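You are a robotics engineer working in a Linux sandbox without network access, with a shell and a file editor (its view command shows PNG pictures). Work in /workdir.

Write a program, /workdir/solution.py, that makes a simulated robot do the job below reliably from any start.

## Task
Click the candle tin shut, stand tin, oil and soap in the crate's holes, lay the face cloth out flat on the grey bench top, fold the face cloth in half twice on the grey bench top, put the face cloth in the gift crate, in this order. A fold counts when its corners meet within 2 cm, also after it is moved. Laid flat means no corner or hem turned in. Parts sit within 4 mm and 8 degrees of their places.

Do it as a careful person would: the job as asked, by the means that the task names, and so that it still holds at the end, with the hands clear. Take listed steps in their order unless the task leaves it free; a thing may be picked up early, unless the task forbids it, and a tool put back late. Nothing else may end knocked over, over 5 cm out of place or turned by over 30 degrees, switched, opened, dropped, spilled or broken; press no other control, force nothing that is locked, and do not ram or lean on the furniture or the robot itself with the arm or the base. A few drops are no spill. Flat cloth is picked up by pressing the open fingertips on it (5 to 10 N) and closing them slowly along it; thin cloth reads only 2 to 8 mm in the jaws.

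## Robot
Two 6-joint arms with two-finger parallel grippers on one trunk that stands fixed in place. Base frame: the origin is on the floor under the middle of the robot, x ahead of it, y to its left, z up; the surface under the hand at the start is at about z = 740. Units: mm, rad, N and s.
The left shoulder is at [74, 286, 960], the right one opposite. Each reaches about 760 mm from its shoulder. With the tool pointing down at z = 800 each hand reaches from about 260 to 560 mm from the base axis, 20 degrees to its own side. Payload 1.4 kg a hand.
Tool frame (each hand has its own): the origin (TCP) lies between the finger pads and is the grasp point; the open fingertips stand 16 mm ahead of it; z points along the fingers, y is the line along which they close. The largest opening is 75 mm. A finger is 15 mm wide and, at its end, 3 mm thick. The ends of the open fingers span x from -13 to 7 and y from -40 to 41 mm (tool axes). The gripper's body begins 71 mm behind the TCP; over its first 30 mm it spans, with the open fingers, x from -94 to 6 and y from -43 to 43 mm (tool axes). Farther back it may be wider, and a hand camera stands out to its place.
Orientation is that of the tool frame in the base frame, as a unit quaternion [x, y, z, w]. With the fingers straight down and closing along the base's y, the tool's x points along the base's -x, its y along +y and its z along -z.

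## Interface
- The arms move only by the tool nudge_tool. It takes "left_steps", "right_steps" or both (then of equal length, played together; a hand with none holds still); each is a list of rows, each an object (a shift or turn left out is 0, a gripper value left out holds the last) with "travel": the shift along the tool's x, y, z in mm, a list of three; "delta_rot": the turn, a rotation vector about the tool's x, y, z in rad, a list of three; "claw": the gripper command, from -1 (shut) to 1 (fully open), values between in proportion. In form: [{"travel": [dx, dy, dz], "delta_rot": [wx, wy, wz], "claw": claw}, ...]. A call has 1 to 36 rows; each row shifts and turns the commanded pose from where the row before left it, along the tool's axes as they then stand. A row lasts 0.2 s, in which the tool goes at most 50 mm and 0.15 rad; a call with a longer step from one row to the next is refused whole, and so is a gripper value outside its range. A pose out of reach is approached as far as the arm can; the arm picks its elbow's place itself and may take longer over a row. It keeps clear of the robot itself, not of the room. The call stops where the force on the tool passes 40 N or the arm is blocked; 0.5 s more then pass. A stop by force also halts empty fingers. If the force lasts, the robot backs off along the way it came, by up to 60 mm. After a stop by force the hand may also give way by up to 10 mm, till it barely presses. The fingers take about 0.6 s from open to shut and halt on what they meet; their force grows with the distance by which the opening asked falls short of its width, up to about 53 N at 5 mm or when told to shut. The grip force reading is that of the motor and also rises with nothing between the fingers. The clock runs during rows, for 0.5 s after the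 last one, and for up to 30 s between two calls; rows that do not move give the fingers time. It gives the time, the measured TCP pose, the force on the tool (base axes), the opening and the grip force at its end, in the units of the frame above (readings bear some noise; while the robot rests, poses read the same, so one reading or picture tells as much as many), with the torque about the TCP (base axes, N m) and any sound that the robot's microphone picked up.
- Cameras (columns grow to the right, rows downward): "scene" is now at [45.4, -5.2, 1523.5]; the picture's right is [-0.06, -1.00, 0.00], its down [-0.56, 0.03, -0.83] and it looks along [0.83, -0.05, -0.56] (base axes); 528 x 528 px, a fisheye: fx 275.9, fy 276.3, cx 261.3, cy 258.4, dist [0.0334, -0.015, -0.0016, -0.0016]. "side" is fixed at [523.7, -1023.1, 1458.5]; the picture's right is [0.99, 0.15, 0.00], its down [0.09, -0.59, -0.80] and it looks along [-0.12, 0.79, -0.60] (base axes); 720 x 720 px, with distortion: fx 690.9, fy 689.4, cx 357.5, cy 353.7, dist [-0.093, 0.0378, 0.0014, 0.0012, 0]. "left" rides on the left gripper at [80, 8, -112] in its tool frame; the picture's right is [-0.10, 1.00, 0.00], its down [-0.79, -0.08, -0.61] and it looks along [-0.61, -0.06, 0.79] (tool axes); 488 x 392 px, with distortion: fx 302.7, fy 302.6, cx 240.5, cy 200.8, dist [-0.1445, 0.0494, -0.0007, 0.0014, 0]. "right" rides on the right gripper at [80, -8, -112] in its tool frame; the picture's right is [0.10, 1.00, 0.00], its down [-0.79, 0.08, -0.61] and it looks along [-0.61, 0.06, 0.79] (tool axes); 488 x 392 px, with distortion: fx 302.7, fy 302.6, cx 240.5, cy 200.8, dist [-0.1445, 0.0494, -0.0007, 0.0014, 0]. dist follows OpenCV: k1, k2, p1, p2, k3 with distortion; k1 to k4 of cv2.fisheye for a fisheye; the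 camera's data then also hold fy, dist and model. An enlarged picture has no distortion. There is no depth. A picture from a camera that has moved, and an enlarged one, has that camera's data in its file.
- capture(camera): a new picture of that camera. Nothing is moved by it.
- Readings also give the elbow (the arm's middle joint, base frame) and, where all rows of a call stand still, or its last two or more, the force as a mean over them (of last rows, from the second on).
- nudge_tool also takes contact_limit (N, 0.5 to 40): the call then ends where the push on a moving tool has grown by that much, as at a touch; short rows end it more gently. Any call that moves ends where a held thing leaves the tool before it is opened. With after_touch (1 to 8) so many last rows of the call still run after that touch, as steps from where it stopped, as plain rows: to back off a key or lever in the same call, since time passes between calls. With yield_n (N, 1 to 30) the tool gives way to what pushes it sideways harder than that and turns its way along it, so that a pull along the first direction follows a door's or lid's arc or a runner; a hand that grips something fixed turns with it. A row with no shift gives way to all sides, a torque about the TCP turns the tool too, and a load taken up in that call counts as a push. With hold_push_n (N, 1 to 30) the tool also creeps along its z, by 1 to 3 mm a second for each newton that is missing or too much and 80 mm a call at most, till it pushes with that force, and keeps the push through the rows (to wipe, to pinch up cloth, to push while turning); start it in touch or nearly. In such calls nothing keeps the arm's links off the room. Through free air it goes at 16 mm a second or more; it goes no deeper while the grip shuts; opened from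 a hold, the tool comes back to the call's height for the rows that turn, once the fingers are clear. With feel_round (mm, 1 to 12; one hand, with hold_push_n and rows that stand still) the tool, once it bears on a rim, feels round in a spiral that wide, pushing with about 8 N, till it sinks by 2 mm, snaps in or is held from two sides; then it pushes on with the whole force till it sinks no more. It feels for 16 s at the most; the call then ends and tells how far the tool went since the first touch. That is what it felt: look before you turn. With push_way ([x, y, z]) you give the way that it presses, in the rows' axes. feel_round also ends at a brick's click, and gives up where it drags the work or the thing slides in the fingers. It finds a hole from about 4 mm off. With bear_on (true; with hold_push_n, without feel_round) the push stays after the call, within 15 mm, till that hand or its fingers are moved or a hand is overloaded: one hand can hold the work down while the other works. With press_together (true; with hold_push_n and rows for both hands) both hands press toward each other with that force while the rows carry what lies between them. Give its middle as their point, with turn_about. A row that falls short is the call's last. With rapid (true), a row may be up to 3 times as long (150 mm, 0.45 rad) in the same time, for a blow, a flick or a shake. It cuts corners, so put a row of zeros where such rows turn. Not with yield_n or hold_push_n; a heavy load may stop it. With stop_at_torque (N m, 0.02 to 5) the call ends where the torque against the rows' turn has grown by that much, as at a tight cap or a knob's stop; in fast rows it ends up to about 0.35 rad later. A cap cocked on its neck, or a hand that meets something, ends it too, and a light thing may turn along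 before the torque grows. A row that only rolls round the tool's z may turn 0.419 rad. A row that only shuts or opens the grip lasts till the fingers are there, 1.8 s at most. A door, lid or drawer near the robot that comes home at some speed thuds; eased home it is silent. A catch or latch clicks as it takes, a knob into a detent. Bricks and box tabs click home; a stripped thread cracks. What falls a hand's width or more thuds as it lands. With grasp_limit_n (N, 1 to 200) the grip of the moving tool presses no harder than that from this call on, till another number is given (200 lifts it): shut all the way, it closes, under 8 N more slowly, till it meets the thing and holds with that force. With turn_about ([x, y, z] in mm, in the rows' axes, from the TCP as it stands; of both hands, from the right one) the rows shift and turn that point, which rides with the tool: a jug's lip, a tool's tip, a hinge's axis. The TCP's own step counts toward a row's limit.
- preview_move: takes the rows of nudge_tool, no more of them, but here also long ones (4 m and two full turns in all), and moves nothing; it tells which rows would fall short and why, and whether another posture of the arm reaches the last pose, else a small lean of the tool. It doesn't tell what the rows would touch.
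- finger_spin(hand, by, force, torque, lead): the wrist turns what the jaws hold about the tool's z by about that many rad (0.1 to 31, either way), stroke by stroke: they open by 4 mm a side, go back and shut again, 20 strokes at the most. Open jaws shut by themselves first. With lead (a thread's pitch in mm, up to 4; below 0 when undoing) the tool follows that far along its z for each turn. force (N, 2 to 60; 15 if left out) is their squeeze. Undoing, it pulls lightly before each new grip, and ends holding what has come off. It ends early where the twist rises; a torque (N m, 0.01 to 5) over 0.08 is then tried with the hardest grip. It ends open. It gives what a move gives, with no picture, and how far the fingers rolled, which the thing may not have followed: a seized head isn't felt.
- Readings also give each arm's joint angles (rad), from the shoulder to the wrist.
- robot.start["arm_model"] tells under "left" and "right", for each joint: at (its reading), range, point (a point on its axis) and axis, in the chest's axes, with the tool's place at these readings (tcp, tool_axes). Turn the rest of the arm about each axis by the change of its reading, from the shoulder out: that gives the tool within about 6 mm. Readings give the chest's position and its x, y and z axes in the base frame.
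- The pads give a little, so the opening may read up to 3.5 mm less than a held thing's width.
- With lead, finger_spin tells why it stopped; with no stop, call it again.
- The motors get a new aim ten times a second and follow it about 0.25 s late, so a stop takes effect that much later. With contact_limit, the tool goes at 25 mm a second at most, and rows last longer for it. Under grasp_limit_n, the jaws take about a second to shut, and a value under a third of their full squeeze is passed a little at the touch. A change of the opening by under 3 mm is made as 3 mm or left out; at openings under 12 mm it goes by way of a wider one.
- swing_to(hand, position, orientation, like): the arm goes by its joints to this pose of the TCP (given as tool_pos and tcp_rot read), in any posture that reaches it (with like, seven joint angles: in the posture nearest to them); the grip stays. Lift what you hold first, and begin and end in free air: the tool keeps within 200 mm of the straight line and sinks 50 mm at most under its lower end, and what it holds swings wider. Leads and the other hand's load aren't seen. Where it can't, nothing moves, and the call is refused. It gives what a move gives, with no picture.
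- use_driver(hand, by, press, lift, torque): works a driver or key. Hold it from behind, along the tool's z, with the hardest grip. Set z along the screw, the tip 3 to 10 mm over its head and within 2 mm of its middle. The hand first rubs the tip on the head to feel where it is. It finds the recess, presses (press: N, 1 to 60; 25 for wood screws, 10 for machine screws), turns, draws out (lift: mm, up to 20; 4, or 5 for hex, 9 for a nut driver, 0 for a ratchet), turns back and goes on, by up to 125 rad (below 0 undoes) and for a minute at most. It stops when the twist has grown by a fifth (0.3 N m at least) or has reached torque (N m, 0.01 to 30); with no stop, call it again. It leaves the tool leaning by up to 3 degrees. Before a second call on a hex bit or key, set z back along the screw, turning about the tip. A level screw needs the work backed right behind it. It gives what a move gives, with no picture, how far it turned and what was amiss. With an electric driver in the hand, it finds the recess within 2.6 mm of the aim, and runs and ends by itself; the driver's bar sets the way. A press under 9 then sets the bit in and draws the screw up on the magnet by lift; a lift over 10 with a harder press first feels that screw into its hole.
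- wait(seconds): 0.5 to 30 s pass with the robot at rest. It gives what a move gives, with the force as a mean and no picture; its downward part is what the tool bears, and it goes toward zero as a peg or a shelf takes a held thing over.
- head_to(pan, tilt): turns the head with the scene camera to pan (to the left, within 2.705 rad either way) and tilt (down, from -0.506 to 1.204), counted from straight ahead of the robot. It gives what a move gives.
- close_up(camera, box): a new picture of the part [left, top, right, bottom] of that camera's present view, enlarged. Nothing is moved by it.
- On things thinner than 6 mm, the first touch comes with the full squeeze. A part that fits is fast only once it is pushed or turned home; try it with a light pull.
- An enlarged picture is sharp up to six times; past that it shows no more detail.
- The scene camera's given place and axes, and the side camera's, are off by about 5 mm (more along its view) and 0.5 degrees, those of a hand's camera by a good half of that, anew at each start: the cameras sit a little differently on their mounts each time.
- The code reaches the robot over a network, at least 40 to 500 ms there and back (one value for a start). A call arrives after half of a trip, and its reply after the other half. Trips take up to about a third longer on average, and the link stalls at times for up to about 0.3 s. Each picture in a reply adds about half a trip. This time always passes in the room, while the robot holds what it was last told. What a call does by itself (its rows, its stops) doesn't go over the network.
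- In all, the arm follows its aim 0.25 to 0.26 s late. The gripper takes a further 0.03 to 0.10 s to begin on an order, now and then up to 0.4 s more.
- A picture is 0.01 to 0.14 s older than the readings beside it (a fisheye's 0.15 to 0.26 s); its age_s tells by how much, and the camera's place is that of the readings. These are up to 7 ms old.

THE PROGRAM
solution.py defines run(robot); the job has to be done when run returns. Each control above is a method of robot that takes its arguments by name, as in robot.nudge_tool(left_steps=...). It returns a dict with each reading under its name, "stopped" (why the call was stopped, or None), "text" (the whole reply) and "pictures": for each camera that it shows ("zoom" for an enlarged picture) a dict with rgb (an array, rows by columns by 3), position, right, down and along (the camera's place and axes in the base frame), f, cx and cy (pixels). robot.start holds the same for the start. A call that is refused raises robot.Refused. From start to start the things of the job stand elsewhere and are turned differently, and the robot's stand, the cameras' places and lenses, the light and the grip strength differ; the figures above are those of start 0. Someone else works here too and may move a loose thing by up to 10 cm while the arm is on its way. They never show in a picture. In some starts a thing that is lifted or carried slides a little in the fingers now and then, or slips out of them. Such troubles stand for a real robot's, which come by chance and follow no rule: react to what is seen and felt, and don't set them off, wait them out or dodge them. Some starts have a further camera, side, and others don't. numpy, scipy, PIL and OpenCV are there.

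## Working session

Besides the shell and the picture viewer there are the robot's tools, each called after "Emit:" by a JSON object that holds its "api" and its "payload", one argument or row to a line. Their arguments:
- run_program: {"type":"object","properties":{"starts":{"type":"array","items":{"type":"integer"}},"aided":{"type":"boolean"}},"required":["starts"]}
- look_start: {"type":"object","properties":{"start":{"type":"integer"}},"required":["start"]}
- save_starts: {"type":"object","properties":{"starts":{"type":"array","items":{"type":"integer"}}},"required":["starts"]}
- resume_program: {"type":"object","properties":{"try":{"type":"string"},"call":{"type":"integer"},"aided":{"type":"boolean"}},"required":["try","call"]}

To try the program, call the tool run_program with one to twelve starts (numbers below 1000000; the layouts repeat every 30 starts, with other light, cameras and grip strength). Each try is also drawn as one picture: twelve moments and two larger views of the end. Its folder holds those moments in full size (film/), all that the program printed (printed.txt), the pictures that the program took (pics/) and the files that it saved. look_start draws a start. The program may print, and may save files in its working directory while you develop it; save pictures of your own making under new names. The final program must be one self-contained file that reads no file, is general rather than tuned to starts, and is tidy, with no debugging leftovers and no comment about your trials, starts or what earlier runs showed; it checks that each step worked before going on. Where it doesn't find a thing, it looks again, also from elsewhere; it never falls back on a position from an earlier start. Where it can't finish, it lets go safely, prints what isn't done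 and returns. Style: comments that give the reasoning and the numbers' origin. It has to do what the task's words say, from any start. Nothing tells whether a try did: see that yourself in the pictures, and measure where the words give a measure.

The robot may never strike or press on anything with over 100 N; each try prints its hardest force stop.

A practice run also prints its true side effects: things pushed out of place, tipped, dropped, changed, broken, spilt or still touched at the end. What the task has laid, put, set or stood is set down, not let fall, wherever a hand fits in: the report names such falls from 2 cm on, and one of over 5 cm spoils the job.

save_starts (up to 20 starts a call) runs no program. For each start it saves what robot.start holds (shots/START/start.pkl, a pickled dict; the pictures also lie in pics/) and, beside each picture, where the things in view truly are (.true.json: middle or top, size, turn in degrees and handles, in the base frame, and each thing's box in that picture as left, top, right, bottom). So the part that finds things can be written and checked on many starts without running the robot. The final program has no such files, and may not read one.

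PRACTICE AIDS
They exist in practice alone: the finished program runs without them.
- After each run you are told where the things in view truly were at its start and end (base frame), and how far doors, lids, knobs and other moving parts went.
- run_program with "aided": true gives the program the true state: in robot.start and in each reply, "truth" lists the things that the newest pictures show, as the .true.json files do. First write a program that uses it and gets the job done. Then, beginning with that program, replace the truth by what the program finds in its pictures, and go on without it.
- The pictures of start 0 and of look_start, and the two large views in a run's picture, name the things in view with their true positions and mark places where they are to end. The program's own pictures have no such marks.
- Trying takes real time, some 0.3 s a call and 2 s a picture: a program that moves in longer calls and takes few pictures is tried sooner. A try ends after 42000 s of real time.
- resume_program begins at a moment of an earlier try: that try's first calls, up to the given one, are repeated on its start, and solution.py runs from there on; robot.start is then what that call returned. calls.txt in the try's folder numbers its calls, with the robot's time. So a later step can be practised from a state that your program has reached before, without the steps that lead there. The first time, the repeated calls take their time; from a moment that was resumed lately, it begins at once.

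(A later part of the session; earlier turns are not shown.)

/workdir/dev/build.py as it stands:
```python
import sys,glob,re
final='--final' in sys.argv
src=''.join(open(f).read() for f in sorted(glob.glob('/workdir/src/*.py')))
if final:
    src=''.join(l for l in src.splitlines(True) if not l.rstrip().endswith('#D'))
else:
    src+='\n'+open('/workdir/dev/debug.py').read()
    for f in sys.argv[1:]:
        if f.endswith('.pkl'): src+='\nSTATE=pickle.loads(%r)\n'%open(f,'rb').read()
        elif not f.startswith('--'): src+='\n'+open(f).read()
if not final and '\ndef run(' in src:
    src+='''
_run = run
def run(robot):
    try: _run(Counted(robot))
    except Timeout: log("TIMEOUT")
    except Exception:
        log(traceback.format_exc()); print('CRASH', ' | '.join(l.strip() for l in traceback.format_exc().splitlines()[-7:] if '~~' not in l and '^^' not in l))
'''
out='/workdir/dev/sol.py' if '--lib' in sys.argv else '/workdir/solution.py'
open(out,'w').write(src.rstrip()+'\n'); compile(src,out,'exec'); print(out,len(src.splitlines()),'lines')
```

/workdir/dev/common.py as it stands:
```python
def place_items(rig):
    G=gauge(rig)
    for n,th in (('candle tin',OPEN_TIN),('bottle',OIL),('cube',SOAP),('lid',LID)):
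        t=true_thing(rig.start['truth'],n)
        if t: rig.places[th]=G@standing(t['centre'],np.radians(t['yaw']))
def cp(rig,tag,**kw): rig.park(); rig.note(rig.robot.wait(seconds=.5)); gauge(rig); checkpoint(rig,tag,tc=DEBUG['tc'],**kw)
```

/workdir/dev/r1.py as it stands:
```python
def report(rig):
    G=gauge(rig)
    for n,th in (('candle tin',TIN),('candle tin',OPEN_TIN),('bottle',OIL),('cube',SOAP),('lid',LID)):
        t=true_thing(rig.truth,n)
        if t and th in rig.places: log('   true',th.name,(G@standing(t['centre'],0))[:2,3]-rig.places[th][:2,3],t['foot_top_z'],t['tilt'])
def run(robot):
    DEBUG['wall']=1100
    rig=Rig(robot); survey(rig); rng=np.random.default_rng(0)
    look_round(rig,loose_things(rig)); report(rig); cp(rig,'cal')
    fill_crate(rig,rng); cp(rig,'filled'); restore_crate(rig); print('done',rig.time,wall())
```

```bash
cd /workdir && cat src/50_placing.py
```

```text
# -------------------------------------------------- moving the small things
# How high on each thing the fingertips reach. On the tin and the bottle they stay above the
# crate's rim when these stand in their holes, and on the soap above the block.
GRIP_HEIGHT = {LID: 2.5, OPEN_TIN: 20.0, TIN: 38.0, OIL: 36.0, SOAP: 20.5}
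TILTS = np.array([0, 0.15, 0.3, 0.42, 0.54, 0.65, 0.75, 0.84, 0.92, 1.0])
SQUEEZE = 45.0                      # holds against a push of about 22 N
IN_HAND = np.array([3, 3, 3, 0.02, 0.03, 0.03])     # how a thing may shift in the fingers

# The arm, its TCP's pose in the thing's frame as it takes it and as it sets it down, and the target.
Transfer = namedtuple("Transfer", "arm take give target cost")


def grips_on(thing, askew=False):
    """TCP poses in a thing's frame, by tilt and azimuth, with the lowest part of the fingertips on
    its axis. A cube that is taken askew turns its faces to the jaws as they shut."""
    azimuths = np.arange(4) * np.pi / 2 if thing.square and not askew else np.arange(24) * np.pi / 12
    R = tool(azimuths, TILTS[:, None])
    edge = np.minimum(TILTS / 0.7, 0.7)[:, None, None]
    return pose(UP * (GRIP_HEIGHT[thing] + 6 * (1 - edge) * abs(R[..., 2:, 0])) - FINGERTIP * R[..., 2] - 6 * edge * R[..., 0], R)


def backed(T, by, up=0.0):
    """A hand's pose drawn back along its fingers, and raised."""
    return shifted(T, up * UP - by * T[..., :3, 2])


def hovering(T, thing):
    """The pose from which a hand looks at a thing before it takes it at T."""
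    return backed(T, thing.height - GRIP_HEIGHT[thing] + 32, 12)


def grip_costs(rig, arm, T, opening, but):
    """What it costs to have a hand at the poses T, and a little above and behind; infinite where
    the arm doesn't reach or touches something."""
    slack = np.minimum(arm.slack(T), np.minimum(arm.slack(backed(T, 0, 35)), arm.slack(backed(T, 55, 25))))
    cost, within = np.full(slack.shape, np.inf), slack > 0.04
    if within.any():
        hand, T = hand_spheres(arm.side, opening), T[within]
        solids = rig.things(but) + rig.cloth + [rig.wall()]
        room = np.min([rig.room(arm, T, opening, rig.other(arm).rest, solids),
                       gap(moved_spheres(backed(T, 30, 8), hand), solids),
                       gap(moved_spheres(backed(T, 50, 12), hand), OWN_BODY) - 15,
                       gap(moved_spheres(T, hand[hand[:, 2] < -20]), rig.furniture()) - 2], 0)
        cost[within] = np.where(room > 1.5, np.maximum(10 - room, 0) / 20 + 1.5 * np.maximum(0.3 - slack[within], 0), np.inf)
    return cost


def plan_transfer(rig, thing, targets, costs=(0.0,), start=None, askew=False):
    """The cheapest Transfer of a thing, from its place or from `start`, to one of the targets, or
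    None. An upright hand is the stiffest, so tilt costs."""
    takes, gives, plans = grips_on(thing, askew), grips_on(thing), []
    start, width = rig.places[thing] if start is None else start, 2 * thing.radius
    for arm in rig.arms:
        taking = grip_costs(rig, arm, start @ takes, min(width * (1 + 0.35 * askew) + 14, WIDE_OPEN), [thing])
        taking += np.where(abs((start @ takes)[..., 2, 1]) < 0.1, 0, np.inf)        # the jaws stay level
        if askew:
            taking += np.array([0, 0.1, 0.4, np.inf, 0.4, 0.1] * 4)
        for target, extra in zip(targets, costs) if np.isfinite(taking.min()) else ():
            giving = grip_costs(rig, arm, target @ gives, width + 7, [thing] + [OPEN_TIN] * (thing is LID))
            total = TILTS + taking.min(1) + giving.min(1) + extra
            k = np.argmin(total)
            plans.append(Transfer(arm, takes[k, np.argmin(taking[k])], gives[k, np.argmin(giving[k])], target, total[k]))
    return min([plan for plan in plans if np.isfinite(plan.cost)], key=lambda plan: plan.cost, default=None)


def plan_move(rig, thing, towards, avoid=()):
    """A Transfer of a thing to a free spot of the bench, in the head's sight and near a point."""
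    grid = np.stack(np.meshgrid(*[np.arange(50 - half, half - 45, 25) for half in BENCH]), -1).reshape(-1, 2)
    spots = apply(rig.bench, at_height(grid, 10))
    room = distance(spots, rig.things(but=[thing]) + rig.cloth + list(avoid)) - thing.radius
    costs = norm(spots[:, :2] - towards[:2]) / 300 + np.maximum(60 - room, 0) / 50
    costs += np.maximum(np.min([norm((spots - arm_base(side))[:, :2]) for side in (1, -1)], 0) - 450, 0) / 150
    best = [k for k in np.argsort(costs) if room[k] > 22 and distance(spots[k] + 120 * UP, OWN_BODY) > 90][:60:6]
    targets = [standing(spots[k], bearing(spots[k] - arm_base(np.sign(spots[k, 1]) or 1))) for k in best]
    return plan_transfer(rig, thing, targets, costs[best]) or thing.square and plan_transfer(
        rig, thing, targets, costs[best], askew=True) or None


def settle(rig, arm, T, **options):
    """Goes to a pose, and then takes out what the soft joints have left."""
    return rig.move({arm: T}, 20, **options) or norm((T - arm.T)[:3, 3]) > 0.4 and rig.move({arm: T})


def take(rig, thing, plan):
    """Looks at a thing from just above, grips it and lifts it."""
    arm, width, known = plan.arm, 2 * thing.radius, rig.places[thing]
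    opening = min(width * (1.35 if thing.square else 1) + 16, WIDE_OPEN)
    rig.travel({arm: hovering(known @ plan.take, thing), rig.other(arm): rig.other(arm).rest}, WIDE_OPEN)
    fit = locate(rig, rig.hand_close_view(arm, apply(known, thing.middle), 75), thing, [known], 20, 4)
    if fit is None or norm((fit.T - known)[:3, 3]) > 16:
        del rig.places[thing]
        raise Trouble(f"the {thing.name} is not where it was")
    rig.places[thing] = T = fit.T if thing.square or lean_of(known) > 0.6 else pose(fit.T[:3, 3], known[:3, :3])
    rig.move({arm: backed(T @ plan.take, thing.height - GRIP_HEIGHT[thing] + 8, 3)}, 20, opening)
    if settle(rig, arm, T @ plan.take, contact_limit=8):
        rig.move({arm: hovering(T @ plan.take, thing)}, 20)
        raise Trouble(f"the fingers met something on their way to the {thing.name}")
    rig.still([arm], [-1, None], grasp_limit_n=SQUEEZE)
    log("gripped", thing.name, arm.opening, "off", (inv(arm.T) @ T @ plan.take)[:3, 3], arm.force)  #D
    if abs(arm.opening + 1.5 - width) > 4:
        release(rig, arm, thing)
        raise Trouble(f"the {thing.name} is not squarely in the fingers")
    # The jaws centre it, and its own turn no longer matters: it counts as held the way it is to be set down.
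    arm.held, arm.grip = thing, inv(arm.T) @ rig.places.pop(thing) @ plan.take @ inv(plan.give)
    arm.grip[1, 3] = 0.0
    arm.grip[:3, :3] = plan.give[:3, :3].T
    rig.move({arm: [backed(arm.T, 0, 10), backed(arm.T, 15, 35)]}, 15)
    check_hold(rig, arm)


def release(rig, arm, thing):
    """Opens the fingers just clear of a thing and draws them back."""
    arm.held = None
    rig.still([arm], [claw_for(max(arm.opening + 1.5, 2 * thing.radius) + 7), None], grasp_limit_n=200)
    T = arm.T
    if rig.move({arm: [backed(T, 12, 8), hovering(T, thing)]}, 15):
        rig.move({arm: backed(T, 12, thing.height + 15)}, 15)


def check_hold(rig, arm):
    """Measures how the thing sits in the fingers, where it may have slid or swung."""
    thing, T = arm.held, arm.T @ arm.grip
    if arm.opening < 2 * thing.radius - 6:
        raise Trouble(f"the {thing.name} slipped out of the fingers")
    view = rig.hand_close_view(arm, apply(T, thing.middle), 62)
    if thing is LID and OPEN_TIN in rig.places:     # copper before copper shows no outline
        view.screens += [apply(rig.places[OPEN_TIN], 1.15 * hull) for hull in OPEN_TIN.hulls]
    evidence, spread = evidence_for(rig, view, thing), IN_HAND * (1, 1, 1, 1, 1, thing.square)
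    fit = max([fit_edges(view, thing, T, spread, (), None, 2.5), fit_edges(view, thing, T, spread, (), evidence, 13),
               fit_edges(view, thing, T, spread * (3, 1, 3, 1, 5, 1), (), evidence, 20)],
              key=lambda fit: fit.share - 0.015 * norm((fit.T - T)[:3, 3]) - lean_of(inv(T) @ fit.T))
    log("hold", thing.name, fit.share, "shift", (fit.T - T)[:3, 3], "lean", np.degrees(lean_of(fit.T)), np.sqrt(np.diag(fit.covariance))[:3])  #D
    if fit.share > 0.35:
        arm.grip = inv(arm.T) @ fit.T


def sight_seat(rig, arm, base):
    """Measures the crate or the open tin, with the held thing just above it. Gives the small move
    from where it is known to be to where this hand sees it."""
    known, others = rig.places[base], rig.things(but=[base])
    spot = seat_of(rig, arm.held)[:3, 3] if base is CRATE else apply(known, base.middle)
    view = rig.hand_close_view(arm, spot, 130 if base is CRATE else 60)
    view.screens += arm.held.bodies(arm.T @ arm.grip)
    if base is CRATE:
        fit = fit_edges(view, base, snap_edges(view, base, known, others, 10), PLACED, others, None, 4)
    else:
        fit = locate(rig, view, base, [known], 14, 3)
    if fit is None or fit.share < 0.45:
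        raise Trouble(f"the {base.name} is not where it was")
    seen = fit.T if base is CRATE else pose(fit.T[:3, 3], known[:3, :3])
    log("seat", base.name, fit.share, "shift", apply(seen @ inv(known), spot) - spot, np.degrees([yaw_of(fit.T) - yaw_of(known), lean_of(fit.T)]))  #D
    return seen @ inv(known)


def lower(rig, arm, target):
    """Lowers the held thing onto its target till it bears. Gives how far above the target it then is."""
    T = target @ inv(arm.grip)
    rig.move({arm: backed(T, 0, -8)}, 3, contact_limit=5)
    log("lowered", arm.held.name, (arm.T - T)[:3, 3], arm.force, rig.heard)  #D
    return (arm.T - T)[2, 3]


def set_down(rig, arm, target):
    """Stands the held thing on the bench and lets go."""
    thing = arm.held
    rig.travel({arm: backed(target @ inv(arm.grip), 10, 30)})
    check_hold(rig, arm)
    rig.move({arm: backed(target @ inv(arm.grip), 0, 9)}, 10, contact_limit=12)
    lower(rig, arm, target)
    rig.places[thing] = standing((arm.T @ arm.grip)[:2, 3], yaw_of(arm.T @ arm.grip))
    release(rig, arm, thing)


def give_up_hold(rig, arm, back):
    """After trouble: puts what the hand still holds back at the place that it came from."""
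    if arm.held and arm.opening > 2 * arm.held.radius - 6:
        rig.move({arm: backed(arm.T, 10, 25)}, 12)
        set_down(rig, arm, back)
    elif arm.held:
        arm.held = None
        rig.still([arm], [1, None], grasp_limit_n=200)


def carry_to(rig, thing, plan, deliver):
    """Takes a thing and has `deliver` set it down; it is put back if that fails."""
    back = standing(rig.places[thing][:2, 3], yaw_of(rig.places[thing] @ plan.take @ inv(plan.give)))
    log("transfer", thing.name, plan.arm.name, fmt(rig.places[thing] @ plan.take), "->", fmt(plan.target @ plan.give), plan.cost)  #D
    try:
        take(rig, thing, plan)
        deliver(rig, plan.arm, plan.target)
    finally:
        give_up_hold(rig, plan.arm, back)


def move_thing(rig, thing, towards, avoid=()):
    plan = plan_move(rig, thing, towards, avoid)
    if plan is None:
        raise NoWay(f"no hand can move the {thing.name}")
    carry_to(rig, thing, plan, set_down)


def entries(rig, arm, target, mouth):
    """Ways into a seat whose mouth lies so far above the target, the roomiest first. Its play is
    under 1 mm, less than the arm's error. So the thing is tipped by 9 degrees, its low edge is
    dipped 3 mm clear of the rim and slid against it, and then it is righted."""
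    thing, ways = arm.held, []
    slant = np.sqrt(2) if thing.square else 1.0
    reach, deep = slant * thing.radius, 0.3 * slant * thing.radius
    clear, snug = (3.0, -1.5) if thing is LID else (-3.0 * slant, 2.5 * slant)      # a lid goes round its neck
    for low in at_height(heading(np.pi / 4 + np.arange(4) * np.pi / 2), 0):
        keys = [(clear, -9, 0.15), (clear, -3, 0.15), (clear, 0.5 * deep + 1, 0.15), (snug, 0.7 * deep + 1, 0.15),
                (snug, 0.8 * deep + 1, 0.07), (snug / 2, 0.8 * deep + 1, 0)]
        way = np.array([target @ pose((reach + out) * low + (mouth - dip) * UP, rotmat(tip * np.cross(UP, low)))
                        @ pose(-reach * low) @ inv(arm.grip) for out, dip, tip in keys])
        hand = moved_spheres(way, hand_spheres(arm.side, arm.opening))
        room = min(gap(hand, rig.things(but=[OPEN_TIN]) + rig.furniture()).min(), gap(hand, OWN_BODY).min() - 12, 8)
        ways.append((min(room / 8, arm.slack(way).min() / 0.15), way))
    ways.sort(key=lambda pair: -pair[0])
    return [way for ease, way in ways if ease > 0.05] or [backed(target @ inv(arm.grip), 0, mouth + 6)[None].repeat(2, 0)]


def put_in(rig, arm, base, target, mouth):
    """Sets the held thing into its seat on the crate or the open tin. Both are measured in the same
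    hand's pictures, so that the arm's errors drop out. Gives the target as seen."""
    for attempt in range(4):
        over = backed(target @ inv(arm.grip), 45, mouth + 10)
        rig.travel({arm: over}) if attempt == 0 else rig.move({arm: [backed(arm.T, 3, 22), over]}, 15)
        check_hold(rig, arm)
        seen = sight_seat(rig, arm, base) @ target
        seen = shifted(seen, DEBUG.get("miss", 0) * at_height(heading(7.0 * now()), 0))  #D
        ways = entries(rig, arm, seen, mouth)
        way = ways[attempt % len(ways)]
        rig.move({arm: [backed(way[0], 8, 8), way[0]]}, 15)
        if not rig.move({arm: way[1:]}, 1.6, contact_limit=15):
            log("entered", len(ways), (arm.T - way[-1])[:3, 3], arm.force)  #D
            if lower(rig, arm, shifted(seen, (arm.T @ arm.grip - seen)[:3, 3] * (1, 1, 0))) < 5:
                return seen
    raise Trouble(f"the {arm.held.name} did not go into its place")


def insert(rig, arm, target):
    """Stands the held thing in its hole, and looks that it is there."""
    thing = arm.held
    seen = put_in(rig, arm, CRATE, target, CRATE.BLOCK_TOP - CRATE.FLOOR)
    release(rig, arm, thing)
    view, others = rig.hand_close_view(arm, apply(seen, thing.middle), 62), rig.things(but=[CRATE])
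    others += CRATE.solids(seen @ inv(target) @ rig.places[CRATE])
    fit = max([fit_edges(view, thing, seen, PLACED / 2, others, evidence, window)
               for evidence, window in ((None, 4), (evidence_for(rig, view, thing), 13))], key=lambda fit: fit.share)
    log("seated", thing.name, fit.share, (fit.T - seen)[:3, 3], np.degrees(lean_of(fit.T)))  #D
    if fit.share < 0.3 or norm((fit.T - seen)[:3, 3]) > 11:
        raise Trouble(f"the {thing.name} is not seen standing in its hole")
    rig.places[thing] = target


def put_lid_on(rig, arm, target):
    """Sets the held lid on the tin, and pushes it home as hard as the fingers hold it."""
    rig.heard = ""
    put_in(rig, arm, OPEN_TIN, target, OPEN_TIN.height - LID_SEAT)
    T = arm.T
    for push in (11, 18):
        if "snap" not in rig.heard:
            rig.still([arm], [None] * 9, hold_push_n=push, push_way=downward([arm]))
            log("pushed", push, (arm.T - T)[:3, 3], arm.force, rig.heard)  #D
    rig.move({arm: T}, 5)
    rig.lid_on, rig.tin_shut, rig.places[TIN] = True, "snap" in rig.heard, rig.places.pop(OPEN_TIN)
    release(rig, arm, LID)


def press_lid(rig):
    """Presses the middle of the lid with the shut fingers, harder and harder, till it clicks."""
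    known, presses = rig.places[TIN], shifted(grips_on(LID), UP * (TIN.height - GRIP_HEIGHT[LID]))
    costs = np.array([grip_costs(rig, arm, known @ presses, WIDE_OPEN, [TIN]) + TILTS[:, None] for arm in rig.arms])
    if not np.isfinite(costs.min()):
        raise NoWay("no hand can press on the lid")
    k, tilt, azimuth = np.unravel_index(np.argmin(costs), costs.shape)
    arm, press = rig.arms[k], presses[tilt, azimuth]
    rig.travel({arm: backed(known @ press, 25, 12), rig.other(arm): rig.other(arm).rest}, WIDE_OPEN)
    fit = locate(rig, rig.hand_close_view(arm, apply(known, TIN.middle), 75), TIN, [known], 20, 4)
    if fit is None:
        del rig.places[TIN]
        raise Trouble("the tin is not where it was")
    T, rig.heard = pose(fit.T[:3, 3], known[:3, :3]) @ press, ""
    rig.move({arm: backed(T, 0, 14)}, 20, 0.0, rest=2)
    rig.move({arm: backed(T, 0, -8)}, 4, contact_limit=5)
    for push in (19, 25, 30):
        if "snap" not in rig.heard:
            rig.still([arm], [None] * 10, hold_push_n=push, push_way=downward([arm]))
            log("pressed", push, (arm.T - T)[:3, 3], arm.force, rig.heard)  #D
    rig.move({arm: [backed(T, 0, 10), backed(T, 25, 12)]}, 15)
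    rig.tin_shut = "snap" in rig.heard
    if not rig.tin_shut:
        raise Trouble("the lid did not click")
```

```bash
cd /workdir && python3 dev/build.py dev/common.py dev/r1.py && wc -l solution.py && cat src/55_cloth_sight.py src/60_cloth_moves.py
```

```text
/workdir/solution.py 2678 lines
2678 solution.py


# -------------------------------------------------------- seeing the cloth
CLOTH = 296.0                       # the length of its side, measured lying flat
LAYER = 6.0                         # how much each layer adds to a stack's height

# A corner of the outline: its place, the directions of the two edges that leave it (the cloth lies
# anticlockwise of the first), their angle, how much it looks like a real one, and where it is on the rim.
Corner = namedtuple("Corner", "xy first second angle merit index")


def fitted_line(points):
    centre = points.mean(0)
    return centre, np.linalg.svd(points - centre, full_matrices=False)[2][0]


def crossing(a, b):
    return a[0] + a[1] * cross2(b[0] - a[0], b[1]) / (cross2(a[1], b[1]) + 1e-9)


def cloth_mask(view):
    """The cloth's pixels; they end where its colour has fallen to half."""
    pink = view.mask("pink") & view.over_bench(120)
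    found, labels = blobs(cv2.morphologyEx(pink.astype(np.uint8), cv2.MORPH_OPEN, np.ones((3, 3))))
    if not found or found[0][0] < 60:
        raise Trouble("the cloth is not to be seen")
    pink, strength = labels == found[0][2], view.tones[1]
    nearby = cv2.dilate(np.minimum(strength, np.median(strength[pink])) * pink, np.ones((5, 5)))
    found, labels = blobs(pink & (strength > 0.5 * nearby))
    return labels == found[0][2]


def border(mask):
    """The smoothed outline of a mask's largest part."""
    contours = cv2.findContours(mask.astype(np.uint8), cv2.RETR_EXTERNAL, cv2.CHAIN_APPROX_NONE)[0]
    return gaussian_filter1d(max(contours, key=len)[:, 0].astype(float), 1.5, axis=0, mode="wrap")


class Outline:
    """The cloth in plan, for a stack of so many layers. `rim` runs anticlockwise round it, a point
    every 2 mm. Its foot lies where the picture's outline, cast on its bottom and on its top, overlaps."""

    def __init__(self, view, layers=1, floor=TABLE):
        self.view, self.mask = view, cloth_mask(view)
        contour = border(self.mask)
        self.whole = view.within(contour, 2).all()
        casts = [view.on_level(contour, floor + z)[:, :2] for z in (1, layers * LAYER - 1)]
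        low = casts[0].min(0) - 5
        shape = np.ceil(np.minimum(casts[0].max(0) + 5 - low, 1000) * 2).astype(int)[::-1]
        foot, top = [cv2.fillPoly(np.zeros(shape, np.uint8), [np.int32((cast - low) * 16)], 1, shift=3) for cast in casts]
        rim = border(foot & top) / 2 + low
        twice = cross2(rim, np.roll(rim, -1, 0))
        self.area = abs(twice.sum()) / 2
        self.centre = twice @ (rim + np.roll(rim, -1, 0)) / (3 * twice.sum())
        self.rim = along_loop(rim if twice.sum() > 0 else rim[::-1], 2.0)[0]

    def solids(self):
        """Boxes round five slices of it: a low skirt each, and a core as high as a loose heap."""
        _, size, yaw = cv2.minAreaRect(self.rim.astype(np.float32))
        frame = standing(self.centre, np.radians(yaw + 90 * (size[1] > size[0])))
        x, y, _ = apply(inv(frame), at_height(self.rim, TABLE)).T
        cuts, boxes = np.linspace(x.min(), x.max(), 6), []
        for low, high in zip(cuts, cuts[1:]):
            across = y[(x >= low - 1) & (x <= high + 1)]
            boxes.append(solid(frame, (low, high), (across.min(), across.max()), (0, 16)))
            if np.ptp(across) > 36:
                boxes.append(solid(frame, np.clip((low, high), cuts[0] + 15, cuts[-1] - 15),
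                                   (across.min() + 15, across.max() - 15), (0, 45)))
        return boxes

    def along(self, first, last):
        return self.rim[np.arange(first, last + 1) % len(self.rim)]

    @cached_property
    def relief(self):
        """How fast the shade changes within the cloth (a share per mm); zero where it lies flat."""
        scale = self.view.scale(at_height(self.centre, TABLE))
        inner = (depth_in(self.mask) > 3 * scale).astype(np.float32)
        shade = np.log(self.view.tones[2] + 0.05)
        shade = cv2.GaussianBlur(shade * inner, (0, 0), 2 * scale) / (cv2.GaussianBlur(inner, (0, 0), 2 * scale) + 1e-6)
        return np.hypot(*np.gradient(shade)) * scale * (depth_in(self.mask) > 5 * scale)

    def roughness(self, xy, radius):
        around = xy + np.concatenate([ring(r, 0, n=24)[:, :2] for r in np.arange(3, radius, 3)])
        return np.percentile(self.view.sample(self.relief, self.view.pixels(at_height(around, TABLE + LAYER))), 95)

    @cached_property
    def corners(self):
        """A real corner is pointed, has straight edges, and mostly lies flat; a fold's end is round."""
        ahead, behind = np.roll(self.rim, -11, 0) - self.rim, np.roll(self.rim, 11, 0) - self.rim
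        bend = wrap(bearing(ahead) - bearing(-behind))
        peaks = (bend > 0.6) & (bend >= np.max([np.roll(bend, k) for k in range(-10, 11)], 0))
        found = []
        for i in np.nonzero(peaks)[0]:
            sides = [self.along(i + 4, i + 20), self.along(i - 20, i - 4)[::-1]]
            lines = [fitted_line(side) for side in sides]
            first, second = [way * np.sign(way @ (side[-1] - side[0])) for (_, way), side in zip(lines, sides)]
            angle, apex = (bearing(second) - bearing(first)) % (2 * np.pi), crossing(*lines)
            near = self.along(i - 6, i + 6)
            point = near[np.argmin(near @ unit(first + second))]
            blunt = norm(apex - point) * np.sin(angle / 2)
            wavy = max(cross2(side - centre, way).std() for side, (centre, way) in zip(sides, lines))
            rough = self.roughness(point + 30 * unit(first + second), 28)
            merit = norm(point - self.centre) / 60 - blunt / 3 - wavy / 2 - min(rough / 0.03, 1) - 4 * max(angle - 1.7, 0)
            found.append(Corner(point + 1.5 * unit(apex - point), first, second, angle, merit, i))
            DEBUG.setdefault("feat", {})[i] = (blunt, wavy, rough)  #D
        return found

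    @cached_property
    def quad(self):
        """Where on the rim its four outermost corners are, anticlockwise."""
        yaw = np.radians(cv2.minAreaRect(self.rim.astype(np.float32))[2])
        return np.argmax(heading(yaw + np.pi / 4 + np.arange(4) * np.pi / 2) @ self.rim.T, 1)

    def edge(self, first, last):
        """The rim between two of its points."""
        return self.along(first, first + (last - first) % len(self.rim))

    @cached_property
    def edges(self):
        return [self.edge(a, b) for a, b in zip(self.quad, np.roll(self.quad, -1))]

    @cached_property
    def sides(self):
        return np.array([norm(edge[-1] - edge[0]) for edge in self.edges])

    def lies_flat(self, slack=14):
        """A corner or hem turned in, or a pleat, would shorten a side or cost area."""
        points = self.rim[self.quad]
        square = [any(norm(c.xy - p) < 8 and abs(c.angle - np.pi / 2) < 0.3 for c in self.corners) for p in points]
        return (self.whole and all(square) and self.area > 0.96 * CLOTH ** 2 and self.sides.min() > CLOTH - slack
                and abs(norm(points[0] - points[2]) - norm(points[1] - points[3])) < 2 * slack)


def look_at_cloth(rig, layers=1, floor=TABLE):
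    """The cloth's outline, with both arms out of the way."""
    rig.park()
    rig.note(rig.robot.wait(seconds=0.5))
    rough = Outline(rig.overview())
    low, high = rough.rim.min(0), rough.rim.max(0)
    outline = Outline(rig.close_view(at_height((low + high) / 2, TABLE), norm(rough.rim - (low + high) / 2).max() + 45),
                      layers, floor)
    rig.cloth = outline.solids()
    show_cloth(rig, outline)  #D
    return outline


def lying_corner(view, guess, ahead, aside, top=LAYER):
    """Where a corner that lies on the bench is, within 25 mm of a guess. `ahead` and `aside` point out
    of the cloth across its two edges, and `top` is its thickness. A hidden edge stays as guessed."""
    mask, corner, steps = cloth_mask(view), np.array(guess, float), np.arange(-25, 25, 0.5)
    for out, along in ((ahead, aside), (aside, ahead)) * 2:
        # An edge that faces the camera shows its foot against the bench, one that faces away its top.
        z = TABLE + (1.0 if (view.eye[:2] - corner) @ out > 0 else top)
        across = corner - np.arange(6, 34, 3)[:, None, None] * along + steps[:, None] * out
        pixels = view.pixels(at_height(across, z))
        cloth = view.sample(mask, pixels) > 0.5
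        bench = (view.sample(view.screened, pixels) == 0) & view.within(pixels) & ~cloth
        ends = [np.nonzero(row)[0][-1] for row in cloth if row.any()]
        ends = [k for k, row in zip(ends, bench[cloth.any(1)]) if row[k + 1:k + 7].sum() == 6]
        if len(ends) >= 3:
            corner += out * np.median(steps[ends[:5]])
    return corner


# ------------------------------------------------------ carrying the cloth
# Most work on the cloth is one kind of move: pinch it, lift it, and draw it down onto a site.
# The pinches ride in a frame whose x points from them to the cloth's body.

# Its place in that frame, at the start and once the cloth hangs, the hand's possible orientations
# in it (each with a cost), and the opening to begin with: 30 mm gathers one layer, 60 mm all.
Pinch = namedtuple("Pinch", "at spread grips opening")
Hold = namedtuple("Hold", "pinch R")
HOVER = 75.0
GRIPPED = 1.2                       # empty jaws read under 1 mm, cloth 2 mm or more
RELEASE = 30.0                      # an opening that frees four layers
QUARTER = np.pi / 2


def closing_along(line, cost=0.0):
    return [(tool(line + QUARTER), cost), (tool(line - QUARTER), cost)]


def fingertips(T):
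    return T[..., :3, 3] + FINGERTIP * T[..., :3, 2]


def reaching(arm, tips, R, free=1.0, swing=0.0, step=0.04):
    """Poses with the fingertips at `tips`, swung outward from the orientation R as the reach needs
    (else by `swing`), and their cost, which is infinite out of reach. Unless `free`, the jaws stay level."""
    hinge, jaws = at_height(heading(bearing(tips - arm_base(arm.side)) - np.pi / 2), 0), R[..., 1]
    level = jaws * (jaws * hinge).sum(-1, keepdims=True)
    swings = np.arange(-0.32, 1.3, step)
    R = rotmat(unit(level + np.asarray(free)[..., None] * (hinge - level))[..., None, :] * swings[:, None]) @ R[..., None, :, :]
    T = pose(tips[..., None, :] - FINGERTIP * R[..., 2] + 6 * abs(R[..., 2:, 0]) * UP, R)      # the tip is 12 mm wide
    lowest = apply(T, [(100, 0, -105), (-94, 45, -56), (-94, -45, -56)])[..., 2].min(-1)     # camera and body
    cost = np.where((arm.slack(T) > 0.1) & (lowest > TABLE + 18), abs(swings - np.asarray(swing)[..., None]), np.inf)
    return np.take_along_axis(T, cost.argmin(-1)[..., None, None, None], -3)[..., 0, :, :], cost.min(-1)


def stations(frame, rows):
    """Poses from rows of x, height, yaw and the angle by which the fingers point towards +x."""
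    x, height, yaw, over = np.array([tuple(row) + (0, 0)[:4 - len(row)] for row in rows], float).T
    return frame[..., None, :, :] @ pose(np.c_[x, 0 * x, height], turn(2, yaw) @ turn(1, -over))


def course(start, lift, site, lay):
    """Frames in small steps up from the start and down onto the site, and how many lead up to over the site."""
    keys = np.concatenate([stations(start, lift), stations(site, lay)])
    pieces = [between(A, B, int(rows_needed(A, B, 22)) + 1) for A, B in zip(keys, keys[1:])]
    return np.concatenate(pieces), sum(map(len, pieces[:len(lift)]))


def holding(arm, frames, at, R, free=1.0, swing=0.0, step=0.04):
    """The poses and costs of a hand that rides in the frames."""
    tips = (frames @ np.concatenate([at_height(at, 0), np.ones(np.shape(at)[:-1] + (1,))], -1)[..., None])[..., :3, 0]
    swing = swing * np.minimum((tips[..., 2] - TABLE) / 250, 1)
    return reaching(arm, tips, frames[..., :3, :3] @ R, free, swing, step)


def downward(arms):
    """Straight down in the tools' axes, as a way to push. Two hands share one."""
    return unit(-sum(arm.T[2, :3] for arm in arms)).tolist()


def closing(arms):
    """Gripper commands that shut the fingers slowly, by 5 mm a row."""
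    return [claw_for(w) for w in np.r_[np.arange(max(arm.opening for arm in arms) - 5, 8, -5), 0]]


def free_sites(rig, footprint, run, count=900, clearance=22):
    """Frames on the bench in which the points of `footprint` lie on it, clear of its edges, of
    the things and of the robot's shoulder plate, which would hide them. `run` are points that the
    hanging cloth passes."""
    rng, n = np.random.default_rng(2), 40000
    sites = rig.bench @ pose(at_height(rng.uniform(-BENCH, BENCH, (n, 2)), 0), turn(2, rng.uniform(-np.pi, np.pi, n)))
    sites = sites[np.min([norm(sites[:, :2, 3] - arm_base(side)[:2]) for side in (1, -1)], 0) < 720]
    for points, edge in ((footprint, 14), (run, -25)):
        sites = sites[(BENCH - abs(apply(inv(rig.bench) @ sites, at_height(points, 0))[..., :2])).min((1, 2)) > edge]
    for points, plate in ((footprint, 45), (run, 25)):
        spots = apply(sites, at_height(np.vstack([points, along_loop(np.array(points, float), 30)[0]]), 10))
        sites = sites[((distance(spots + 120 * UP, OWN_BODY) > plate)
                       & (distance(spots, [rig.wall()]) > 22) & (distance(spots, rig.things()) > clearance)).all(-1)]
    return sites[:count]


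class Carry:
    """A planned move of the cloth: which hand holds where, and the poses that it goes through."""

    def __init__(self, rig, holds, start, lift, site, lay, swing=0.0):
        self.rig, self.holds, self.start, self.site = rig, holds, start, site
        self.frames, self.top = course(start, [(0, 8)] + lift, site, lay)
        progress = np.clip(np.arange(len(self.frames)) / self.top, 0, 1)[:, None]
        free = np.maximum.accumulate(np.clip((self.frames[:, 2, 3] - TABLE - 15) / 60, 0, 1))
        self.tracks, self.down, self.feasible = {}, {}, True
        for arm, (pinch, R) in holds.items():
            at = pinch.at + progress ** 3 * np.subtract(pinch.spread, pinch.at)
            self.tracks[arm], cost = holding(arm, self.frames, at, R, free, swing)
            # Hands that lean towards each other come in from their own sides.
            at = pinch.at - np.outer([40, 15, 0], R[:2, 2])
            self.down[arm], reach = holding(arm, stations(start, [(0, HOVER), (0, 35), (0, 0)]), at, R,
                                            np.array([1, 0.3, 0]))
            self.feasible &= np.isfinite(cost.sum() + reach.sum())

    def clear(self):
        """Whether the arms keep clear of everything but the bench."""
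        rig = self.rig
        ways = {arm: np.concatenate([self.down[arm], self.tracks[arm][::2], self.tracks[arm][-1:]]) for arm in self.holds}
        for arm, way in ways.items():
            other, solids = rig.other(arm), rig.things() + [rig.wall()]
            beside = ways.get(other, np.broadcast_to(other.rest, way.shape))
            for part, opening in ((slice(3), self.holds[arm].pinch.opening), (slice(3, None), 36.0)):
                if rig.room(arm, way[part], opening, beside[part], solids).min() < 7:
                    return False
        return True

    def pinch(self):
        """Presses the open fingertips on the cloth and closes them along it, as the task says.
        A miss is tried again, a little wider and firmer."""
        rig, arms = self.rig, list(self.holds)
        for attempt in range(3):
            opening = min(self.holds[arms[0]].pinch.opening + 5 * attempt, WIDE_OPEN)
            push = dict(hold_push_n=(8 if opening < 50 else 9) + attempt)
            rig.move({arm: [self.down[arm][1], shifted(self.down[arm][2], UP * (5 + opening / 7))] for arm in arms},
                     16, opening)
            trace(rig, "down")  #D
            settle = 5
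            for _ in range(4):      # cloth that slips under a fingertip may end the call early
                if not rig.still(arms, [None] * settle + closing(arms), push_way=downward(arms), **push)["stopped"]:
                    break
                settle = 0
            for arm in arms:  #D
                log("pinch", attempt, opening, arm.name, fmt(arm.T), "off", fingertips(arm.T) - fingertips(self.down[arm][2]), "w", arm.opening, arm.force)  #D
            arms = [arm for arm in arms if arm.opening < GRIPPED]
            if not arms:
                return
            rig.move({arm: shifted(arm.T, UP * 15) for arm in arms}, 10)
        raise Trouble("the cloth could not be pinched")

    def follow(self, first, last):
        """Goes along a part of the tracks; after a stop, on from the nearest pose. Cloth that one
        hand loses early is put back, so that it keeps its shape."""
        for _ in range(4):
            stopped = self.rig.move({arm: track[first:last] for arm, track in self.tracks.items()}, 30)
            first += np.argmin(sum(norm(track[first:last, :3, 3] - arm.T[:3, 3]) for arm, track in self.tracks.items()))
            lost = [arm.opening < GRIPPED for arm in self.holds]
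            if any(lost) and first < self.top:
                self.rig.move({arm: track[first::-1] for arm, track in self.tracks.items()}, 30)
            if all(lost) or any(lost) and first < self.top:
                raise Trouble("the cloth slipped out")
            if not stopped:
                return
        raise Trouble("the cloth could not be carried on")

    def let_go(self, drift=(0, 0, 0), opening=36.0):
        """Opens the fingers while they drift on, apart and up, which draws out what the pinches had gathered."""
        rig, tracks = self.rig, {}
        for arm in self.holds:
            outward = unit(arm.T[:3, 3] - rig.other(arm).T[:3, 3]) * (1, 1, 0) * (len(self.holds) - 1)
            by = np.array(drift) @ [self.site[:3, 0], outward, UP] + UP * abs(arm.T[2, 1]) * opening / 2
            keys = [arm.T]
            for tips in fingertips(arm.T) + np.array([by, by + 20 * UP, by + HOVER * UP + 20 * outward]):
                T, cost = reaching(arm, tips, keys[-1][:3, :3])
                keys.append(shifted(T, tips - fingertips(T)) if cost < 0.35 else keys[-1])
            tracks[arm] = np.concatenate([between(A, B, n) for A, B, n in zip(keys, keys[1:], (6, 3, 4))])
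        rig.play(tracks, [claw_for(w) for w in np.linspace(max(arm.opening for arm in tracks) + 5, opening, 5)])

    def run(self, drift=(0, 0, 0), opening=36.0, aim=lambda: None):
        self.rig.travel({arm: down[0] for arm, down in self.down.items()}, max(h.pinch.opening for h in self.holds.values()))
        try:
            self.pinch()
            trace(self.rig, "pinched")  #D
            self.follow(0, 5)       # a poor pinch fails on the first centimetres
            self.follow(5, len(self.frames))
            aim()
            trace(self.rig, "laid")  #D
        finally:
            self.let_go(drift, opening)


def plan_carry(rig, start, pinches, lift, sites, costs, lay, swing=0.0):
    """The cheapest clear Carry, or None. `lift` is its way up from the frame `start`, `lay` its way
    down onto one of the sites, each of which has a cost of its own."""
    near, far = stations(start, [(0, 0), lift[-1]]), stations(sites, [lay[0], lay[-1]])
    plans = []
    for arms in permutations(rig.arms, len(pinches)):
        choices = []
        for arm, pinch in zip(arms, pinches):
            options = []
            for R, penalty in pinch.grips:
                first = holding(arm, near, pinch.at, R, np.array([0, 1]), swing)[1]
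                if np.isfinite(first.sum()):
                    last = holding(arm, far, pinch.spread, R, 1.0, swing, 0.16)[1]
                    options.append((Hold(pinch, R), penalty + first[0] + last @ (0.3, 1)))
            choices.append(options)
        for chosen in product(*choices):
            total = costs + sum(cost for _, cost in chosen)
            if len(arms) == 2:      # the left hand stays on the left, or nearly
                left = np.sign(arms[0].side * pinches[0].at[1])
                across = np.minimum(left * sites[:, 1, 1], left * start[1, 1])
                total = total + np.where(across < -0.35, np.inf, np.maximum(-across, 0))
            best = np.argsort(total)[:np.isfinite(total).sum()]
            plans += [(total[i], dict(zip(arms, [hold for hold, _ in chosen])), sites[i])
                      for i in best[[k * k for k in range(10) if k * k < len(best)]]]
    for total, holds, site in sorted(plans, key=lambda plan: plan[0])[:60]:
        carry = Carry(rig, holds, start, lift, site, lay, swing)
        if carry.feasible and carry.clear():
            carry.cost = total
            return carry


class Scoop(Carry):
    """A move of the folded cloth, held by its faces. A pinch from above rolls its layers against
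    each other; here the hand leans far over and its lower finger slides under the edge instead."""

    def __init__(self, rig, arm, R, start, opening, lean, slide):
        self.rig, self.arm, self.R, self.start, self.opening = rig, arm, R, start, opening
        self.holds = {arm: None}
        self.gape = (opening / 2 + 3) * heading(lean)       # from the lower fingertip to midway between both
        self.way_in = self.riding(stations(start, [tuple(tip + self.gape) + (0, lean)
                                                   for tip in np.array([(-30, 70), (-14, 6), (slide, 0)])]))
        self.shut = (slide + self.gape[0], self.gape[1], 0, lean)

    def riding(self, frames):
        T = frames @ pose(-FINGERTIP * self.R[:, 2], self.R)
        return shifted(T, 6 * abs(T[..., 2:3, 0]) * UP)      # the tip is 12 mm wide

    def lead(self, lift, site, lay):
        """Plans the way on from the grip."""
        self.frames, self.top = course(self.start, lift, site, lay)
        self.site, self.tracks = site, {self.arm: self.riding(self.frames)}
        return self

    def way_out(self, T):
        back = np.sign(0.1 - T[:3, 2] @ self.site[:3, 0]) * self.site[:3, 0]
        return shifted(T, np.array([0 * UP, 22 * back + 14 * UP, 40 * back + 60 * UP]))

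    def ways(self):
        track = self.tracks[self.arm]
        return (self.way_in, self.opening), (track[::2], 8.0), (self.way_out(track[-1]), RELEASE)

    def slack(self):
        return min(self.arm.slack(way).min() for way, _ in self.ways())

    def clear(self):
        rig, arm = self.rig, self.arm
        for way, opening in self.ways():
            hand = arm.hand(opening)
            if (rig.room(arm, way, opening, rig.other(arm).rest, rig.things() + [rig.wall()]).min() < 3
                    or gap(moved_spheres(way, hand[hand[:, 2] < -20]), rig.furniture()).min() < 3):
                return False
        return True

    def pinch(self):
        rig, arm = self.rig, self.arm
        rig.travel({arm: self.way_in[0]}, self.opening)
        rig.move({arm: self.way_in[1]}, 16)
        by = (self.way_in[2] - self.way_in[1])[:3, 3] * (1, 1, 0)
        track = np.concatenate([[arm.T] * 6, between(arm.T, shifted(arm.T, by), int(norm(by) / 4.5))])
        trace(rig, "down")  #D
        rig.play({arm: track}, hold_push_n=2.0, push_way=downward([arm]))
        trace(rig, "slid")  #D
        rig.still([arm], closing([arm]))
        if arm.opening < GRIPPED:
            raise Trouble("the cloth's edge could not be taken up")

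    def let_go(self):
        """Opens the fingers and draws them out backward."""
        arm, way = self.arm, self.way_out(self.arm.T)
        track = np.concatenate([[arm.T] * 4] + [between(A, B, 4) for A, B in zip(way, way[1:])])
        self.rig.play({arm: track}, [claw_for(w) for w in np.linspace(min(arm.opening + 5, RELEASE), RELEASE, 4)])


def plan_scoop(rig, start, sites, lift, lay, opening, lean, slide):
    """The clear Scoop that keeps its joints the farthest from their stops, or None."""
    plans = []
    for arm, way, tilt in product(rig.arms, (QUARTER, -QUARTER), (-0.2, 0, 0.25, 0.5, 0.75)):
        def scoop():
            return Scoop(rig, arm, tool(way, tilt), start, opening, lean, slide)
        if arm.slack(scoop().way_in).min() > 0.08:
            for site in sites:
                plan = scoop().lead([scoop().shut] + lift, site, lay)
                plan.cost = 0.3 * abs(tilt) - min(plan.slack(), 0.4)
                plans += [plan] * int(plan.slack() > 0.08)
    return next((plan for plan in sorted(plans, key=lambda plan: plan.cost) if plan.clear()), None)


def cheapest(plans):
    return min(filter(None, plans), key=lambda carry: carry.cost, default=None)


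def stroke(rig, spot, by, level, push=2.5):
    """Slides the top layer, which lies `level` above the bench, with the tips of the shut fingers."""
    tips = at_height([spot, spot, spot + by, spot + by], TABLE + level + np.array([55, 3, 3, 55]))
    plans = []
    for arm, swerve in product(rig.arms, np.arange(-1.6, 1.7, 0.4)):
        way, cost = reaching(arm, tips, tool(bearing(tips[0] - arm_base(arm.side)) + swerve))
        if np.isfinite(cost.sum()) and rig.room(arm, way, 0.0, rig.other(arm).rest, rig.things() + [rig.wall()]).min() > 4:
            plans.append((cost[1] + 0.1 * abs(swerve) + norm(arm.T[:3, 3] - tips[0]) / 3000, arm, way))
    if not plans:
        raise Trouble("no hand can stroke the cloth there")
    _, arm, way = min(plans, key=lambda plan: plan[0])
    rig.travel({arm: way[0]}, 0.0)
    rig.move({arm: way[1]}, 16)
    end = shifted(arm.T, at_height(by, 0))
    track = np.concatenate([[arm.T] * 4, between(arm.T, end, int(norm(by) / 4) + 2), [end]])
    rig.play({arm: track}, hold_push_n=push, push_way=downward([arm]))
    log("stroke", arm.name, "by", by, "went", fingertips(arm.T) - tips[1], arm.force)  #D
    rig.move({arm: [shifted(arm.T, UP * 15), way[3]]}, 15)
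```

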